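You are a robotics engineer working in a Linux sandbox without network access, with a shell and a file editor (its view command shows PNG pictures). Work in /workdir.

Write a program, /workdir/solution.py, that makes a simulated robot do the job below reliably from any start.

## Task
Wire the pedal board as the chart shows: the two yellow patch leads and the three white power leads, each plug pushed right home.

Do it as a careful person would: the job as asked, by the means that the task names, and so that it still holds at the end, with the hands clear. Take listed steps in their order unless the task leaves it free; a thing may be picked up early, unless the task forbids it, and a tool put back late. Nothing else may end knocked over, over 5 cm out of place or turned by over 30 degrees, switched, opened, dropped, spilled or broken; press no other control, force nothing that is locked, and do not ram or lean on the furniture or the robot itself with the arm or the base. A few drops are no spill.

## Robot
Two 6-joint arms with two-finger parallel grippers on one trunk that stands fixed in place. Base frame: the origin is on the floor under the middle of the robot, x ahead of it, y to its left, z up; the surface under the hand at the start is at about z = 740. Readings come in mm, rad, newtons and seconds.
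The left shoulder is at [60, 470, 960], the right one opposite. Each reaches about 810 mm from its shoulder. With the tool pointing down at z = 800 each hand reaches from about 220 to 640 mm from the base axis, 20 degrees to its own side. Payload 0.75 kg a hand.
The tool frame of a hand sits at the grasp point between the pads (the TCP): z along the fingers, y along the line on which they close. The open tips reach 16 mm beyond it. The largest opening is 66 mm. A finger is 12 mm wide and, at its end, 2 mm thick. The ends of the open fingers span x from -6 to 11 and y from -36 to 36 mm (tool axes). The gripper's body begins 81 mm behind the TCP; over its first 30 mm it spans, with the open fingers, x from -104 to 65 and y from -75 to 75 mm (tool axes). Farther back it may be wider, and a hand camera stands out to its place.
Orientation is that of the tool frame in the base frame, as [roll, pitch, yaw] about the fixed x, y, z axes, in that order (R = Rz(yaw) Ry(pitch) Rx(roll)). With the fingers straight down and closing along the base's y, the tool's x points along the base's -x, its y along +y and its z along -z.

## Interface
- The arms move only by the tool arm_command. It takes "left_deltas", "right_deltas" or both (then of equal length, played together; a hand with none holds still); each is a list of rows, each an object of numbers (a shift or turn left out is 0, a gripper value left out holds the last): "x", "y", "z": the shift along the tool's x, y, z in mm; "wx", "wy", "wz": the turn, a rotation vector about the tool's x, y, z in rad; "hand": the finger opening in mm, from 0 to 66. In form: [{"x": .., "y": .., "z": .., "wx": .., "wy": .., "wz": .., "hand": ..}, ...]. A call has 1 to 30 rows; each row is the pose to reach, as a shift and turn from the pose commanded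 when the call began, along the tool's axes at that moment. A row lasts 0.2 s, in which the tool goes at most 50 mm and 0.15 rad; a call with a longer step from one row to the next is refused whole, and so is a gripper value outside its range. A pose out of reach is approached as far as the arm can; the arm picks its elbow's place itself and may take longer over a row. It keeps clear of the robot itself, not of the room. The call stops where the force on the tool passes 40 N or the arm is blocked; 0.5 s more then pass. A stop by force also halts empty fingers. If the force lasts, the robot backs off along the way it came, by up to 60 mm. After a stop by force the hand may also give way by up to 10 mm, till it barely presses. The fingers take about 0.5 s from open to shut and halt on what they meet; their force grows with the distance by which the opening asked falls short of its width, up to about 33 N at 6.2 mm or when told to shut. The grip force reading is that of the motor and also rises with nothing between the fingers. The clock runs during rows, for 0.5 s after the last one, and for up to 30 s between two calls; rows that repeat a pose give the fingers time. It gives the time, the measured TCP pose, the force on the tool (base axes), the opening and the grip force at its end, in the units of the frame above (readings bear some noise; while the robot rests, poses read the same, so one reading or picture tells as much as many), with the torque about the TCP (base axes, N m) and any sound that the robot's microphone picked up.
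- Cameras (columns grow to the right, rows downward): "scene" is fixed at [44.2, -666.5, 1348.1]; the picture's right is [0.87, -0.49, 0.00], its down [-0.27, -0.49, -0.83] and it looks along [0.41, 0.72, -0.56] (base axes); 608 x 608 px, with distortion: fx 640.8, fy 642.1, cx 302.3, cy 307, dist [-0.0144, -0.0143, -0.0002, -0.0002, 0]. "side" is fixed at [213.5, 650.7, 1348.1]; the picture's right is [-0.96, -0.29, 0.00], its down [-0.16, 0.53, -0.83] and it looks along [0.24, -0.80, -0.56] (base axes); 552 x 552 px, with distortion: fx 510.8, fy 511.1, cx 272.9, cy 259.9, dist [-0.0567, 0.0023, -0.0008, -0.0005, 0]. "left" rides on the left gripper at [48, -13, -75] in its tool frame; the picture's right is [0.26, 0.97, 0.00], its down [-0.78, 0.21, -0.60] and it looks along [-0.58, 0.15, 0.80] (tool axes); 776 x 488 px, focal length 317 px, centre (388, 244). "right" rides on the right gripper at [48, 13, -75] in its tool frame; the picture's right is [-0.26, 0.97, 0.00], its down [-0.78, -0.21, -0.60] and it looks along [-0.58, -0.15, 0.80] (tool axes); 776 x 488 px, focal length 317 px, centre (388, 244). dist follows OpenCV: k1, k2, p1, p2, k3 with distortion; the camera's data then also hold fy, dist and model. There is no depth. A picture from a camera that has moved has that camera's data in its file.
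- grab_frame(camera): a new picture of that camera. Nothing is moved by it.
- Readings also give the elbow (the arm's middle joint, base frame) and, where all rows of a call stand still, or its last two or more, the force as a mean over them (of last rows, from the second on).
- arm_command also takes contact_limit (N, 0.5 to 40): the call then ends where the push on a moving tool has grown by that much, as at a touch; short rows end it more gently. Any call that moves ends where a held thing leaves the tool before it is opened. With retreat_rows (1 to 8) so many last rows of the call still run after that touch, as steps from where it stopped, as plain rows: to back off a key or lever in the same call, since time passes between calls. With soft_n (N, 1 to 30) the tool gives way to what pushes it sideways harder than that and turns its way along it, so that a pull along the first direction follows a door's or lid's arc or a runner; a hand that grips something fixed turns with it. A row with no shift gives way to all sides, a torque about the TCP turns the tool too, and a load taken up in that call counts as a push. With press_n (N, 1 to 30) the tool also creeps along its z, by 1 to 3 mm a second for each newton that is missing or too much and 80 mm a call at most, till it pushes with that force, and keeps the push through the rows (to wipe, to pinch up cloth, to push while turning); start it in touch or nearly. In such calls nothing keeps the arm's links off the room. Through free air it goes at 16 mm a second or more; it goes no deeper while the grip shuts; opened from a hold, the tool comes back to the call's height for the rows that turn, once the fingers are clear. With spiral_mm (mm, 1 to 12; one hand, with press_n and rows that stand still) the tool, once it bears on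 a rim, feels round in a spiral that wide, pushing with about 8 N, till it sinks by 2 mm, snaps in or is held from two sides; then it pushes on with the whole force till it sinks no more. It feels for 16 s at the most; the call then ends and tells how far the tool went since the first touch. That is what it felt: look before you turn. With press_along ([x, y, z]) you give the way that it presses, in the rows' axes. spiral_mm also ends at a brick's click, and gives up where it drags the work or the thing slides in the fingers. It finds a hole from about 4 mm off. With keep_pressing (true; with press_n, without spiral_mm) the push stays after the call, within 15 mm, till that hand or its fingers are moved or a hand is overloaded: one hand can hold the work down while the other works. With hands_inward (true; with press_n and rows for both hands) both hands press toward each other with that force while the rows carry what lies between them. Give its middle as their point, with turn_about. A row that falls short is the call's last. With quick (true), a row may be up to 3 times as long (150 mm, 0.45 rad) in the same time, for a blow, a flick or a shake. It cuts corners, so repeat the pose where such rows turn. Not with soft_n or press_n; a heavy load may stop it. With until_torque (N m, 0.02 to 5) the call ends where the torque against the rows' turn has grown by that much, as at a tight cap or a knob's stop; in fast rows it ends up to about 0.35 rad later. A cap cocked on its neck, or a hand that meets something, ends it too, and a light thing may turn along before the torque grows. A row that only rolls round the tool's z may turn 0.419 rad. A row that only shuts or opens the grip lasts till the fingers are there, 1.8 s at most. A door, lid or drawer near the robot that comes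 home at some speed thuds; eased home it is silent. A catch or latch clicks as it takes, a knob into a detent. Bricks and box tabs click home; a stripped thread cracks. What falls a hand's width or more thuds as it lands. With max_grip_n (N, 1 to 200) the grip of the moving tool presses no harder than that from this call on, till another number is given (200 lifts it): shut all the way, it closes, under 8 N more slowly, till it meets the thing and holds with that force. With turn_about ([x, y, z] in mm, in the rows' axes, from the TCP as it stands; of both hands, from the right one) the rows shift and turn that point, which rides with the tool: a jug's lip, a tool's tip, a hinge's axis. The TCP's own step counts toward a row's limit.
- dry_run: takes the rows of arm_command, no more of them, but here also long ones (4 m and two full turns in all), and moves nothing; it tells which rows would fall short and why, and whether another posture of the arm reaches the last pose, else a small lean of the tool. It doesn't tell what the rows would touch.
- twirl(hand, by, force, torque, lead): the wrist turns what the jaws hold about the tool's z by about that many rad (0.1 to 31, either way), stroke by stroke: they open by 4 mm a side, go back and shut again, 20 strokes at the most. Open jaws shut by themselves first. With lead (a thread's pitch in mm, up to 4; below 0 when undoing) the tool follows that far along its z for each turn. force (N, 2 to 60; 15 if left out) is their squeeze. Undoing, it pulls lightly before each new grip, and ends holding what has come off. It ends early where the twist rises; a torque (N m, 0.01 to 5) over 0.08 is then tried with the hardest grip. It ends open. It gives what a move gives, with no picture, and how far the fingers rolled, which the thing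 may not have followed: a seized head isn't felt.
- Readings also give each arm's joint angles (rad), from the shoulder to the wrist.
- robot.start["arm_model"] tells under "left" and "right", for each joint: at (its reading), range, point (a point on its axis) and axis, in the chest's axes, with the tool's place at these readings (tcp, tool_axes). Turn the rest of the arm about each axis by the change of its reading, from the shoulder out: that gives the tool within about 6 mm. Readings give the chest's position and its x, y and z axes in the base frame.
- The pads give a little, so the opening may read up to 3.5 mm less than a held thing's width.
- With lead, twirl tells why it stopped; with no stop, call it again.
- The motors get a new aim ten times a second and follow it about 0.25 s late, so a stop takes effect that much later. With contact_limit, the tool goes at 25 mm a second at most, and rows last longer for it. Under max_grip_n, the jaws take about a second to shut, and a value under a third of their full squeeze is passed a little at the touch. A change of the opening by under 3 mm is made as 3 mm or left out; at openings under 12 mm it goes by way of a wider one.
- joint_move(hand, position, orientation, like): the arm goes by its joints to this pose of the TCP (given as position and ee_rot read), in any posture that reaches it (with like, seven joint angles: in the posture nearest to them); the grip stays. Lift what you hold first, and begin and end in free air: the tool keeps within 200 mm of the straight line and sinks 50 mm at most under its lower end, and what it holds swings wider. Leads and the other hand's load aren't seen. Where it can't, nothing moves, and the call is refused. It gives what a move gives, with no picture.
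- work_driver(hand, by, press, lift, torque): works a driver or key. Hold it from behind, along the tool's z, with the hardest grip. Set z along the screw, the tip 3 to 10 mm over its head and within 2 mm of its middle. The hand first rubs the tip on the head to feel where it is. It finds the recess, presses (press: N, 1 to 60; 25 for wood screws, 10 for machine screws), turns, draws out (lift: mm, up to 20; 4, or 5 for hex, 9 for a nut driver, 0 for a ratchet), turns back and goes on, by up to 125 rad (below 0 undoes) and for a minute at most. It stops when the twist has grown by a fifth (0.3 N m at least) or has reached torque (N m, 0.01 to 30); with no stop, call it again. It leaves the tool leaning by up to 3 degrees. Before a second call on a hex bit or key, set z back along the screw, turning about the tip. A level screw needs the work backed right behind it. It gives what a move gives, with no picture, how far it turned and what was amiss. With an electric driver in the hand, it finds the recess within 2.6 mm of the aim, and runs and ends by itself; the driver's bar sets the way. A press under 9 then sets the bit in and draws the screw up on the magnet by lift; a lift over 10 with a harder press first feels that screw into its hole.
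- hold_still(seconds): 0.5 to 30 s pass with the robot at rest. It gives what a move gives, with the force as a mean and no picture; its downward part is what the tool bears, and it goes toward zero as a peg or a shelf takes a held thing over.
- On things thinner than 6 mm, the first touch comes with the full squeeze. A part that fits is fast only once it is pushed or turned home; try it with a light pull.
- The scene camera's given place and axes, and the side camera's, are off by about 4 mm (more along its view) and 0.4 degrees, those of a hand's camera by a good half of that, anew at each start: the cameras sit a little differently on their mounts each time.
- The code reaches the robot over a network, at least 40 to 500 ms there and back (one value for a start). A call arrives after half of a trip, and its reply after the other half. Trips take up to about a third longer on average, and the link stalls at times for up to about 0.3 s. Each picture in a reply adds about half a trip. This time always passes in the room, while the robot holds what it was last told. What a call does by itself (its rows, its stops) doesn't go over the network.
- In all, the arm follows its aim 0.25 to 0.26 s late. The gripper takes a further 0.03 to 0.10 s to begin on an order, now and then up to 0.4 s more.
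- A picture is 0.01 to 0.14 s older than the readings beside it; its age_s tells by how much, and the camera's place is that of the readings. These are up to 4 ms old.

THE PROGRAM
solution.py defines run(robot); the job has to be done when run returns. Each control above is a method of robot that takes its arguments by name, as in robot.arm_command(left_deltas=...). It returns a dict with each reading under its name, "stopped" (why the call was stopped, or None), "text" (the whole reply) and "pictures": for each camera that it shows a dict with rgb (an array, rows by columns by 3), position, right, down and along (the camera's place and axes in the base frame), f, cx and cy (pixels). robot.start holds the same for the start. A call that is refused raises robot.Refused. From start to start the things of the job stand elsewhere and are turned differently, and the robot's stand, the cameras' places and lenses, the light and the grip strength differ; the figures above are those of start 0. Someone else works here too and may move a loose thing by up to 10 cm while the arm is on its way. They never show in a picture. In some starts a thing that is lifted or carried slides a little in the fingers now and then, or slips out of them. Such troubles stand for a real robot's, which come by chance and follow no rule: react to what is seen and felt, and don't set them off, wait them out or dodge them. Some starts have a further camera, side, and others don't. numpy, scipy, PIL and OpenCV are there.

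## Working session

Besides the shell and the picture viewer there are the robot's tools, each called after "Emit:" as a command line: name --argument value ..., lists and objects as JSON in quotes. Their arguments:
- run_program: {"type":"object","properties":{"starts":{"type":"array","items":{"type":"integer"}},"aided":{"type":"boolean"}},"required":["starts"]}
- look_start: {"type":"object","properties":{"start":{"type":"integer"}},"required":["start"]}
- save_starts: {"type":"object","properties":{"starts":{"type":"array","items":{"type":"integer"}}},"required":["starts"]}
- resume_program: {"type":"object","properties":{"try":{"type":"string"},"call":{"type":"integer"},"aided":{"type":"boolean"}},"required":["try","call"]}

Start 0 reads:
t: 0.0
left_position: [327.9, 130.1, 1047.4]
left_ee_rot: [3.131, -0.012, 3.138]
left_contact_force: [-0.1, 0.7, -0.7]
left_moment: [0.01, 0.01, -0.02]
left_grip_width: 66.0
left_grasp_force: 0.1
left_joint angles: [0.902, 0.265, 0.0, 1.26, 0.003, 1.632, 0.899]
left_elbow: [144.0, 363.2, 1233.9]
right_position: [326.2, -134.6, 1049.8]
right_ee_rot: [-3.131, -0.011, -3.135]
right_contact_force: [0.1, -0.4, -0.5]
right_moment: [0.02, -0.02, -0.03]
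right_grip_width: 66.0
right_grasp_force: 0.2
right_joint angles: [0.899, 0.248, 0.0, 1.278, 0.002, 1.63, 0.892]
right_elbow: [142.0, -367.0, 1236.0]
chest position: [-0.0, 0.0, 959.9]
chest axes: [[1.0, 0.0004, 0.0], [-0.0004, 1.0, 0.0], [0.0, 0.0, 1.0]]
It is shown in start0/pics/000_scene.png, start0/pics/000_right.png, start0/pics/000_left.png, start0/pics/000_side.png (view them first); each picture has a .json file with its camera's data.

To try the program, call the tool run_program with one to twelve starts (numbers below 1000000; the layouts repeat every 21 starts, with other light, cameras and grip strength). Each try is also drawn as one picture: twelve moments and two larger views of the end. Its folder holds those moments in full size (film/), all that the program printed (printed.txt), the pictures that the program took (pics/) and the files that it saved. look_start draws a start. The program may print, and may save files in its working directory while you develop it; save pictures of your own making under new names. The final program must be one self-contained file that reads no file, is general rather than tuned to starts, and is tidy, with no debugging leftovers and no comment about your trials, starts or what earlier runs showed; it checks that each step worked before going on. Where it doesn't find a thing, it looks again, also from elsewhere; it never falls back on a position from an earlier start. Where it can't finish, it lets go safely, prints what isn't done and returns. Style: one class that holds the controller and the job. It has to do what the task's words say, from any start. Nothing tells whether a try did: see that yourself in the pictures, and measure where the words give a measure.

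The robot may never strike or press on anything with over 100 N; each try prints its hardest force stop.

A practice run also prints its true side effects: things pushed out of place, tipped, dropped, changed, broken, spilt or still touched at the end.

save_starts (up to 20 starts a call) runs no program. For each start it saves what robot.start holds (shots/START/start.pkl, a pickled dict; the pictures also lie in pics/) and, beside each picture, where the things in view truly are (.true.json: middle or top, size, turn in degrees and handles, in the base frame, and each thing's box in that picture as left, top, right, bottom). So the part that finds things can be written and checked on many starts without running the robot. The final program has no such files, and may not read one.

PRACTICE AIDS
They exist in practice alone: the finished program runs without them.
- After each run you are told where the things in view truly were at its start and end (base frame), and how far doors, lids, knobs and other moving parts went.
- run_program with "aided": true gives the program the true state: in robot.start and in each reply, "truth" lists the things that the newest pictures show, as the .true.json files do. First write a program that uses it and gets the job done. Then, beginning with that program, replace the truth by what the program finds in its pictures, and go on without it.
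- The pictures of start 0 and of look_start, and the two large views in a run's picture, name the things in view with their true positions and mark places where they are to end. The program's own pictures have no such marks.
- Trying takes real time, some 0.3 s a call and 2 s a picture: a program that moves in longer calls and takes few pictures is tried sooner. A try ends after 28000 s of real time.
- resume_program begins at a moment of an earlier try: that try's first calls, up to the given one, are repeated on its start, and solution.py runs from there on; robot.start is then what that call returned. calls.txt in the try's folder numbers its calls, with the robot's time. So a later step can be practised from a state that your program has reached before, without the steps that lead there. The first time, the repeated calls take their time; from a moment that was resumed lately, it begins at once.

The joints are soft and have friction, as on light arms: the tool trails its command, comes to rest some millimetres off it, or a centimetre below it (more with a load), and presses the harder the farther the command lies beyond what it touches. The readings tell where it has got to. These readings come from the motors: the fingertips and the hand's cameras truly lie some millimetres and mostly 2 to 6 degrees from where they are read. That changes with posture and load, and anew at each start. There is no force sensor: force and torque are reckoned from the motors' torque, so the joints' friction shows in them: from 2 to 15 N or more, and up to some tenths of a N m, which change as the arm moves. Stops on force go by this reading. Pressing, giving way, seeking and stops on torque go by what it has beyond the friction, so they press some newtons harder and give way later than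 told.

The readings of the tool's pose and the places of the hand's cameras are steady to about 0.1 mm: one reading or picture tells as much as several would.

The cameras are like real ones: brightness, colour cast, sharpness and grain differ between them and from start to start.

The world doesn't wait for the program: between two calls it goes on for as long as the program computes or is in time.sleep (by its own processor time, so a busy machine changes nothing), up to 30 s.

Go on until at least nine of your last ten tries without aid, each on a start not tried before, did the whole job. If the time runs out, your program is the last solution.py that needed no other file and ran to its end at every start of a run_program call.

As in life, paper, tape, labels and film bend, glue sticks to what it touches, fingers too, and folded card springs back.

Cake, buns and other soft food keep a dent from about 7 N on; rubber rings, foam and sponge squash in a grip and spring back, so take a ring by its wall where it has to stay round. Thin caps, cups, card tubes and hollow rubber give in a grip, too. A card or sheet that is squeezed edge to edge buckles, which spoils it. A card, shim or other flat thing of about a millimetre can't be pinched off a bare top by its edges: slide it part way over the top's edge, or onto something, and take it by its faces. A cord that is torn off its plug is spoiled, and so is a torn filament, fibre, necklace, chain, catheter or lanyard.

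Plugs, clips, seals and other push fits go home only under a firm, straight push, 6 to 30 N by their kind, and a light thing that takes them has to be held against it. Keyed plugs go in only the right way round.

```bash
cd /workdir; ls -laR . | head -60; cat start0/pics/*.json; nproc; free -g; python3 -V; pip list 2>/dev/null
```

```text
.:
total 16
drwxr-xr-x  4 agent agent 4096 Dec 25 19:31 .
drwxr-xr-x 22 root  root  4096 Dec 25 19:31 ..
drwxr-xr-x  2 agent agent 4096 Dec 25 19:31 pics
drwxr-xr-x  3 agent agent 4096 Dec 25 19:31 start0

./pics:
total 8
drwxr-xr-x 2 agent agent 4096 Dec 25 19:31 .
drwxr-xr-x 4 agent agent 4096 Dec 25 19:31 ..

./start0:
total 12
drwxr-xr-x 3 agent agent 4096 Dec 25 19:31 .
drwxr-xr-x 4 agent agent 4096 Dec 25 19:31 ..
drwxr-xr-x 2 agent agent 4096 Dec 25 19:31 pics

./start0/pics:
total 2004
drwxr-xr-x 2 agent agent   4096 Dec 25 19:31 .
drwxr-xr-x 3 agent agent   4096 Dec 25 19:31 ..
-rw-r--r-- 1 agent agent    195 Jan  1  1970 000_left.json
-rw-r--r-- 1 agent agent 515031 Jan  1  1970 000_left.png
-rw-r--r-- 1 agent agent    196 Jan  1  1970 000_right.json
-rw-r--r-- 1 agent agent 490691 Jan  1  1970 000_right.png
-rw-r--r-- 1 agent agent    276 Jan  1  1970 000_scene.json
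-rw-r--r-- 1 agent agent 562128 Jan  1  1970 000_scene.png
-rw-r--r-- 1 agent agent    276 Jan  1  1970 000_side.json
-rw-r--r-- 1 agent agent 452318 Jan  1  1970 000_side.png
{"position": [281.0, 116.2, 1123.3], "right": [-0.2531, 0.9673, 0.014], "down": [0.7831, 0.1964, 0.5901], "along": [0.5681, 0.1603, -0.8072], "f": 317.2, "cx": 388.0, "cy": 244.0, "age_s": 0.089}{"position": [279.2, -122.5, 1126.0], "right": [0.2488, 0.9685, -0.0117], "down": [0.783, -0.194, 0.591], "along": [0.5701, -0.1562, -0.8066], "f": 317.2, "cx": 388.0, "cy": 244.0, "age_s": 0.074}{"position": [44.2, -666.5, 1348.1], "right": [0.8719, -0.4897, 0.0], "down": [-0.2728, -0.4857, -0.8305], "along": [0.4067, 0.7241, -0.557], "f": 640.8, "cx": 302.3, "cy": 307.0, "fy": 642.1, "dist": [-0.0144, -0.0143, -0.0002, -0.0002, 0], "model": "radial", "age_s": 0.073}{"position": [213.5, 650.7, 1348.1], "right": [-0.9561, -0.2929, 0.0], "down": [-0.1626, 0.5307, -0.8318], "along": [0.2436, -0.7953, -0.5551], "f": 510.8, "cx": 272.9, "cy": 259.9, "fy": 511.1, "dist": [-0.0567, 0.0023, -0.0008, -0.0005, 0], "model": "radial", "age_s": 0.08}2
               total        used        free      shared  buff/cache   available
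Mem:               3           0           3           0           0           3
Swap:              0           0           0
Python 3.13.15
```

View /workdir/start0/pics/000_scene.png

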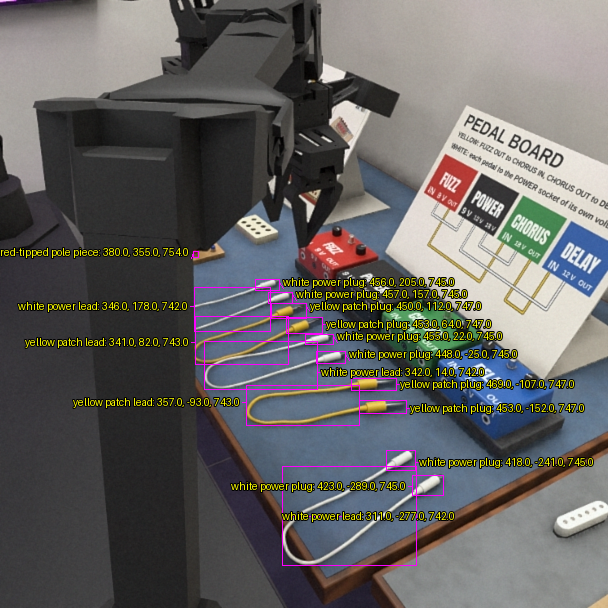

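View /workdir/start0/pics/000_right.png

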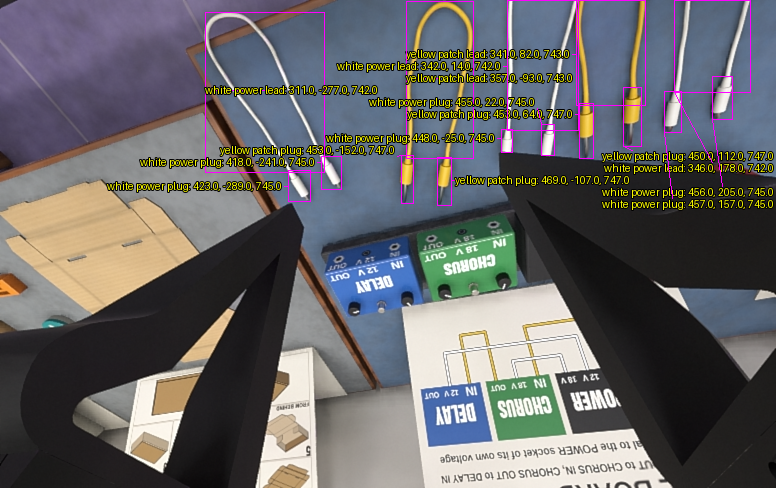

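View /workdir/start0/pics/000_left.png

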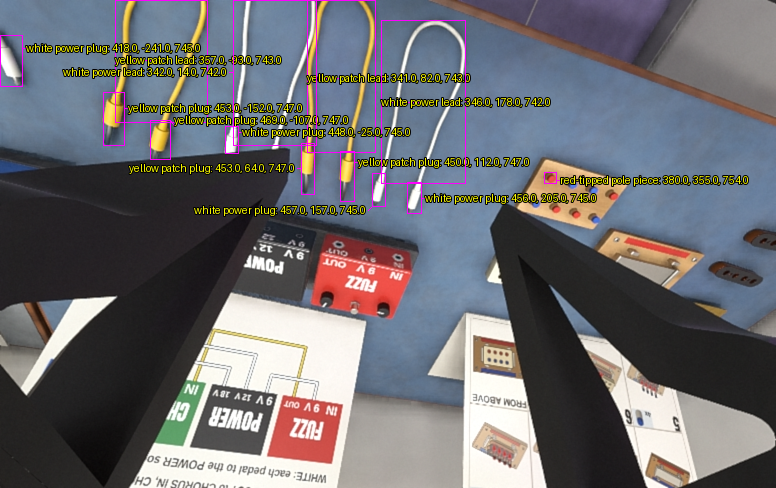

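View /workdir/start0/pics/000_side.png

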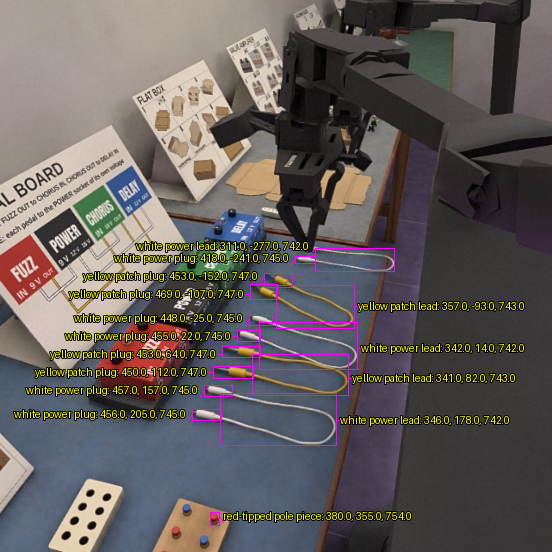

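Emit:
save_starts --starts '[0,1,2,3,4,5,6,7,8,9,10,11,12,13,14,15,16,17,18,19]'

```text
shots/0: start.pkl, pics/000_scene.true.json, pics/000_right.true.json, pics/000_left.true.json, pics/000_side.true.json
shots/1: start.pkl, pics/000_scene.true.json, pics/000_right.true.json, pics/000_left.true.json, pics/000_side.true.json
shots/2: start.pkl, pics/000_scene.true.json, pics/000_right.true.json, pics/000_left.true.json, pics/000_side.true.json
shots/3: start.pkl, pics/000_scene.true.json, pics/000_right.true.json, pics/000_left.true.json, pics/000_side.true.json
shots/4: start.pkl, pics/000_scene.true.json, pics/000_right.true.json, pics/000_left.true.json, pics/000_side.true.json
shots/5: start.pkl, pics/000_scene.true.json, pics/000_right.true.json, pics/000_left.true.json, pics/000_side.true.json
shots/6: start.pkl, pics/000_scene.true.json, pics/000_right.true.json, pics/000_left.true.json, pics/000_side.true.json
shots/7: start.pkl, pics/000_scene.true.json, pics/000_right.true.json, pics/000_left.true.json, pics/000_side.true.json
shots/8: start.pkl, pics/000_scene.true.json, pics/000_right.true.json, pics/000_left.true.json, pics/000_side.true.json
shots/9: start.pkl, pics/000_scene.true.json, pics/000_right.true.json, pics/000_left.true.json, pics/000_side.true.json
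shots/10: start.pkl, pics/000_scene.true.json, pics/000_right.true.json, pics/000_left.true.json, pics/000_side.true.json
shots/11: start.pkl, pics/000_scene.true.json, pics/000_right.true.json, pics/000_left.true.json, pics/000_side.true.json
shots/12: start.pkl, pics/000_scene.true.json, pics/000_right.true.json, pics/000_left.true.json, pics/000_side.true.json
shots/13: start.pkl, pics/000_scene.true.json, pics/000_right.true.json, pics/000_left.true.json, pics/000_side.true.json
shots/14: start.pkl, pics/000_scene.true.json, pics/000_right.true.json, pics/000_left.true.json, pics/000_side.true.json
shots/15: start.pkl, pics/000_scene.true.json, pics/000_right.true.json, pics/000_left.true.json, pics/000_side.true.json
shots/16: start.pkl, pics/000_scene.true.json, pics/000_right.true.json, pics/000_left.true.json, pics/000_side.true.json
shots/17: start.pkl, pics/000_scene.true.json, pics/000_right.true.json, pics/000_left.true.json, pics/000_side.true.json
shots/18: start.pkl, pics/000_scene.true.json, pics/000_right.true.json, pics/000_left.true.json, pics/000_side.true.json
shots/19: start.pkl, pics/000_scene.true.json, pics/000_right.true.json, pics/000_left.true.json, pics/000_side.true.json
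```

Emit:
save_starts --starts '[20,21,22,23,24,25]'

```text
shots/20: start.pkl, pics/000_scene.true.json, pics/000_right.true.json, pics/000_left.true.json, pics/000_side.true.json
shots/21: start.pkl, pics/000_scene.true.json, pics/000_right.true.json, pics/000_left.true.json, pics/000_side.true.json
shots/22: start.pkl, pics/000_scene.true.json, pics/000_right.true.json, pics/000_left.true.json, pics/000_side.true.json
shots/23: start.pkl, pics/000_scene.true.json, pics/000_right.true.json, pics/000_left.true.json, pics/000_side.true.json
shots/24: start.pkl, pics/000_scene.true.json, pics/000_right.true.json, pics/000_left.true.json, pics/000_side.true.json
shots/25: start.pkl, pics/000_scene.true.json, pics/000_right.true.json, pics/000_left.true.json, pics/000_side.true.json
```

```bash
cd /workdir; ls -R shots/0; cat shots/0/pics/000_scene.true.json; echo; python3 -c "
import pickle
d=pickle.load(open('shots/0/start.pkl','rb'))
for k,v in d.items():
    if k=='pictures':
        for c,p in v.items(): print(c,{a:(b if a!='rgb' else b.shape) for a,b in p.items()})
    else: print(k,':',v)
"; python3 -c "
import numpy, scipy, cv2, PIL; print(numpy.__version__, scipy.__version__, cv2.__version__, PIL.__version__)
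from PIL import features; print(features.check('freetype2'))
"; python3 -c "import matplotlib" ; python3 -c "import torch"; which gcc g++ cc; fc-list | head
```

```text
shots/0:
pics
start.pkl

shots/0/pics:
000_left.json
000_left.png
000_left.true.json
000_right.json
000_right.png
000_right.true.json
000_scene.json
000_scene.png
000_scene.true.json
000_side.json
000_side.png
000_side.true.json
{"time_s": 0.0, "things": [{"name": "yellow patch lead", "centre": [341.0, 82.0, 743.0], "corners": [[279.0, 99.0, 742.0], [276.0, 63.0, 742.0], [422.0, 63.0, 747.0], [419.0, 110.0, 747.0]], "top_z": 747.0, "box": [195, 316, 288, 364]}, {"name": "yellow patch plug", "centre": [450.0, 112.0, 747.0], "size": [14.0, 14.0, 66.0], "yaw": 93.0, "tilt": 90, "foot_top_z": [740.0, 754.0], "box": [271, 303, 306, 318]}, {"name": "yellow patch plug", "centre": [453.0, 64.0, 747.0], "size": [14.0, 14.0, 66.0], "yaw": 93.0, "tilt": 90, "foot_top_z": [740.0, 754.0], "box": [286, 317, 322, 333]}, {"name": "yellow patch lead", "centre": [357.0, -93.0, 743.0], "corners": [[290.0, -86.0, 742.0], [424.0, -142.0, 747.0], [440.0, -96.0, 747.0], [306.0, -53.0, 742.0]], "top_z": 747.0, "box": [246, 385, 359, 425]}, {"name": "yellow patch plug", "centre": [469.0, -107.0, 747.0], "size": [14.0, 14.0, 66.0], "yaw": 70.0, "tilt": 90, "foot_top_z": [740.0, 754.0], "box": [351, 378, 396, 390]}, {"name": "yellow patch plug", "centre": [453.0, -152.0, 747.0], "size": [14.0, 14.0, 66.0], "yaw": 70.0, "tilt": 90, "foot_top_z": [740.0, 754.0], "box": [359, 400, 406, 413]}, {"name": "white power lead", "centre": [346.0, 178.0, 742.0], "corners": [[278.0, 196.0, 742.0], [277.0, 154.0, 742.0], [437.0, 156.0, 745.0], [435.0, 204.0, 745.0]], "top_z": 745.0, "box": [194, 287, 270, 331]}, {"name": "white power plug", "centre":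 [456.0, 205.0, 745.0], "size": [11.0, 11.0, 46.0], "yaw": 92.0, "tilt": 90, "foot_top_z": [740.0, 751.0], "box": [255, 279, 279, 290]}, {"name": "white power plug", "centre": [457.0, 157.0, 745.0], "size": [11.0, 11.0, 46.0], "yaw": 92.0, "tilt": 90, "foot_top_z": [740.0, 751.0], "box": [268, 292, 292, 303]}, {"name": "white power lead", "centre": [342.0, 14.0, 742.0], "corners": [[270.0, 2.0, 742.0], [427.0, -22.0, 745.0], [434.0, 25.0, 745.0], [278.0, 44.0, 742.0]], "top_z": 745.0, "box": [204, 341, 317, 389]}, {"name": "white power plug", "centre": [455.0, 22.0, 745.0], "size": [11.0, 11.0, 46.0], "yaw": 82.0, "tilt": 90, "foot_top_z": [740.0, 751.0], "box": [305, 334, 333, 344]}, {"name": "white power plug", "centre": [448.0, -25.0, 745.0], "size": [11.0, 11.0, 46.0], "yaw": 82.0, "tilt": 90, "foot_top_z": [740.0, 751.0], "box": [316, 351, 345, 363]}, {"name": "white power lead", "centre": [311.0, -277.0, 742.0], "corners": [[241.0, -264.0, 742.0], [244.0, -306.0, 742.0], [403.0, -291.0, 745.0], [397.0, -243.0, 745.0]], "top_z": 745.0, "box": [282, 466, 416, 565]}, {"name": "white power plug", "centre": [418.0, -241.0, 745.0], "size": [11.0, 11.0, 46.0], "yaw": 96.0, "tilt": 90, "foot_top_z": [740.0, 751.0], "box": [386, 450, 415, 470]}, {"name": "white power plug", "centre": [423.0, -289.0, 745.0], "size": [11.0, 11.0, 46.0], "yaw": 96.0, "tilt": 90, "foot_top_z": [740.0, 751.0], "box": [412, 475, 443, 495]}, {"name": "red-tipped pole piece", "centre": [380.0, 355.0, 754.0], "size": [10.0, 10.0, 18.0], "yaw": -90.0, "tilt": 0, "foot_top_z": [745.0, 762.0], "box": [193, 251, 198, 257]}]}
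stopped : None
text : t: 0.0
left_position: [327.9, 130.1, 1047.4]
left_ee_rot: [3.131, -0.012, 3.138]
left_contact_force: [-0.1, 0.7, -0.7]
left_moment: [0.01, 0.01, -0.02]
left_grip_width: 66.0
left_grasp_force: 0.1
left_joint angles: [0.902, 0.265, 0.0, 1.26, 0.003, 1.632, 0.899]
left_elbow: [144.0, 363.2, 1233.9]
right_position: [326.2, -134.6, 1049.8]
right_ee_rot: [-3.131, -0.011, -3.135]
right_contact_force: [0.1, -0.4, -0.5]
right_moment: [0.02, -0.02, -0.03]
right_grip_width: 66.0
right_grasp_force: 0.2
right_joint angles: [0.899, 0.248, 0.0, 1.278, 0.002, 1.63, 0.892]
right_elbow: [142.0, -367.0, 1236.0]
chest position: [-0.0, 0.0, 959.9]
chest axes: [[1.0, 0.0004, 0.0], [-0.0004, 1.0, 0.0], [0.0, 0.0, 1.0]]
t : 0.0
left_position : [327.9, 130.1, 1047.4]
left_ee_rot : [3.131, -0.012, 3.138]
left_contact_force : [-0.1, 0.7, -0.7]
left_moment : [0.01, 0.01, -0.02]
left_grip_width : 66.0
left_grasp_force : 0.1
left_joint angles : [0.902, 0.265, 0.0, 1.26, 0.003, 1.632, 0.899]
left_elbow : [144.0, 363.2, 1233.9]
right_position : [326.2, -134.6, 1049.8]
right_ee_rot : [-3.131, -0.011, -3.135]
right_contact_force : [0.1, -0.4, -0.5]
right_moment : [0.02, -0.02, -0.03]
right_grip_width : 66.0
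right_grasp_force : 0.2
right_joint angles : [0.899, 0.248, 0.0, 1.278, 0.002, 1.63, 0.892]
right_elbow : [142.0, -367.0, 1236.0]
chest position : [-0.0, 0.0, 959.9]
chest axes : [[1.0, 0.0004, 0.0], [-0.0004, 1.0, 0.0], [0.0, 0.0, 1.0]]
scene {'position': array([  44.2, -666.5, 1348.1]), 'right': array([ 0.8719, -0.4897,  0.    ]), 'down': array([-0.2728, -0.4857, -0.8305]), 'along': array([ 0.4067,  0.7241, -0.557 ]), 'f': 640.8, 'cx': 302.3, 'cy': 307.0, 'fy': 642.1, 'dist': array([-0.0144, -0.0143, -0.0002, -0.0002,  0.    ]), 'model': 'radial', 'age_s': 0.073, 'rgb': (608, 608, 3)}
right {'position': array([ 279.2, -122.5, 1126. ]), 'right': array([ 0.2488,  0.9685, -0.0117]), 'down': array([ 0.783, -0.194,  0.591]), 'along': array([ 0.5701, -0.1562, -0.8066]), 'f': 317.2, 'cx': 388.0, 'cy': 244.0, 'age_s': 0.074, 'rgb': (488, 776, 3)}
left {'position': array([ 281. ,  116.2, 1123.3]), 'right': array([-0.2531,  0.9673,  0.014 ]), 'down': array([0.7831, 0.1964, 0.5901]), 'along': array([ 0.5681,  0.1603, -0.8072]), 'f': 317.2, 'cx': 388.0, 'cy': 244.0, 'age_s': 0.089, 'rgb': (488, 776, 3)}
side {'position': array([ 213.5,  650.7, 1348.1]), 'right': array([-0.9561, -0.2929,  0.    ]), 'down': array([-0.1626,  0.5307, -0.8318]), 'along': array([ 0.2436, -0.7953, -0.5551]), 'f': 510.8, 'cx': 272.9, 'cy': 259.9, 'fy': 511.1, 'dist': array([-0.0567,  0.0023, -0.0008, -0.0005,  0.    ]), 'model': 'radial', 'age_s': 0.08, 'rgb': (552, 552, 3)}
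arm_model : {'left': {'at': [0.90234, 0.26599, 0.00017, 1.2603, 0.00297, 1.63118, 0.89815], 'range': [[-3.05433, 3.05433], [-1.81514, 1.22173], [0.0, 0.0], [0.03491, 3.10669], [-3.05433, 3.05433], [-1.8326, 2.19911], [-3.05433, 3.05433]], 'point': [[60.0, 470.0, -48.0], [60.0, 470.0, 0.0], [60.0, 470.0, 0.0], [144.5, 363.0, 273.8], [268.3, 206.2, 282.7], [330.3, 127.8, 287.1], [329.0, 128.9, 182.4]], 'axis': [[0.0, 0.0, -1.0], [0.7848, 0.6198, 0.0], [0.0, 0.0, 0.0], [0.7848, 0.6198, 0.0], [-0.6192, 0.784, -0.0444], [0.7848, 0.6197, -0.0029], [0.0121, -0.0106, 0.9999]], 'slides': [False, False, False, False, False, False, False], 'tcp': [327.9, 129.9, 87.4], 'tool_axes': [[-0.9999, 0.0035, 0.0114], [0.0036, 0.9999, 0.0106], [-0.0113, 0.0106, -0.9999]]}, 'right': {'at': [0.89902, 0.24819, 0.0, 1.27776, 0.00192, 1.62996, 0.89186], 'range': [[-3.05433, 3.05433], [-1.81514, 1.22173], [0.0, 0.0], [0.03491, 3.10669], [-3.05433, 3.05433], [-1.8326, 2.19911], [-3.05433, 3.05433]], 'point': [[60.0, -470.0, -48.1], [60.0, -470.0, 0.0], [60.0, -470.0, 0.0], [141.8, -367.1, 276.2], [266.1, -210.7, 285.1], [328.3, -132.5, 289.6], [327.2, -133.6, 184.9]], 'axis': [[0.0, 0.0, 1.0], [-0.7827, 0.6223, 0.0], [0.0, 0.0, 0.0], [-0.7827, 0.6223, 0.0], [0.6217, 0.782, 0.0448], [-0.7828, 0.6223, 0.002], [-0.0105, -0.01, -0.9999]], 'slides': [False, False, False, False, False, False, False], 'tcp': [326.3, -134.5, 89.9], 'tool_axes': [[-0.9999, -0.0065, 0.0097], [-0.0066, 0.9999, -0.0099], [-0.0097, -0.01, -0.9999]]}}
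2.3.5 1.16.1 4.12.0 12.3.0
TrueTraceback (most recent call last):
  File "<string>", line 1, in <module>
    import matplotlib
ModuleNotFoundError: No module named 'matplotlib'
Traceback (most recent call last):
  File "<string>", line 1, in <module>
    import torch
ModuleNotFoundError: No module named 'torch'
which: no gcc in (/usr/local/sbin:/usr/local/bin:/usr/sbin:/usr/bin:/sbin:/bin)
which: no g++ in (/usr/local/sbin:/usr/local/bin:/usr/sbin:/usr/bin:/sbin:/bin)
which: no cc in (/usr/local/sbin:/usr/local/bin:/usr/sbin:/usr/bin:/sbin:/bin)
bash: fc-list: command not found
```

```bash
cd /workdir; mkdir -p tmp; cat > mont.py <<'E'
import sys,cv2,numpy as np
def mont(ims,cols):
    h=max(i.shape[0] for i in ims); w=max(i.shape[1] for i in ims)
    rows=(len(ims)+cols-1)//cols
    o=np.zeros((rows*h,cols*w,3),np.uint8)
    for k,i in enumerate(ims):
        o[k//cols*h:k//cols*h+i.shape[0],k%cols*w:k%cols*w+i.shape[1]]=i
    return o
if __name__=='__main__':
    out=sys.argv[1]; cols=int(sys.argv[2]); sc=float(sys.argv[3])
    ims=[cv2.resize(cv2.imread(f),None,fx=sc,fy=sc,interpolation=cv2.INTER_AREA if sc<1 else cv2.INTER_CUBIC) for f in sys.argv[4:]]
    cv2.imwrite(out,mont(ims,cols))
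E
python3 mont.py tmp/a.png 3 1 shots/{1,2,3,4,5,6}/pics/000_scene.png
python3 - <<'E'
import cv2,numpy as np
from mont import mont
ims=[]
for s in range(1,5):
    for c in ['left','right']:
        ims.append(cv2.imread(f'shots/{s}/pics/000_{c}.png')[::-1,::-1])
cv2.imwrite('tmp/b.png',mont(ims,2))
E
```

```text
(no output)
```

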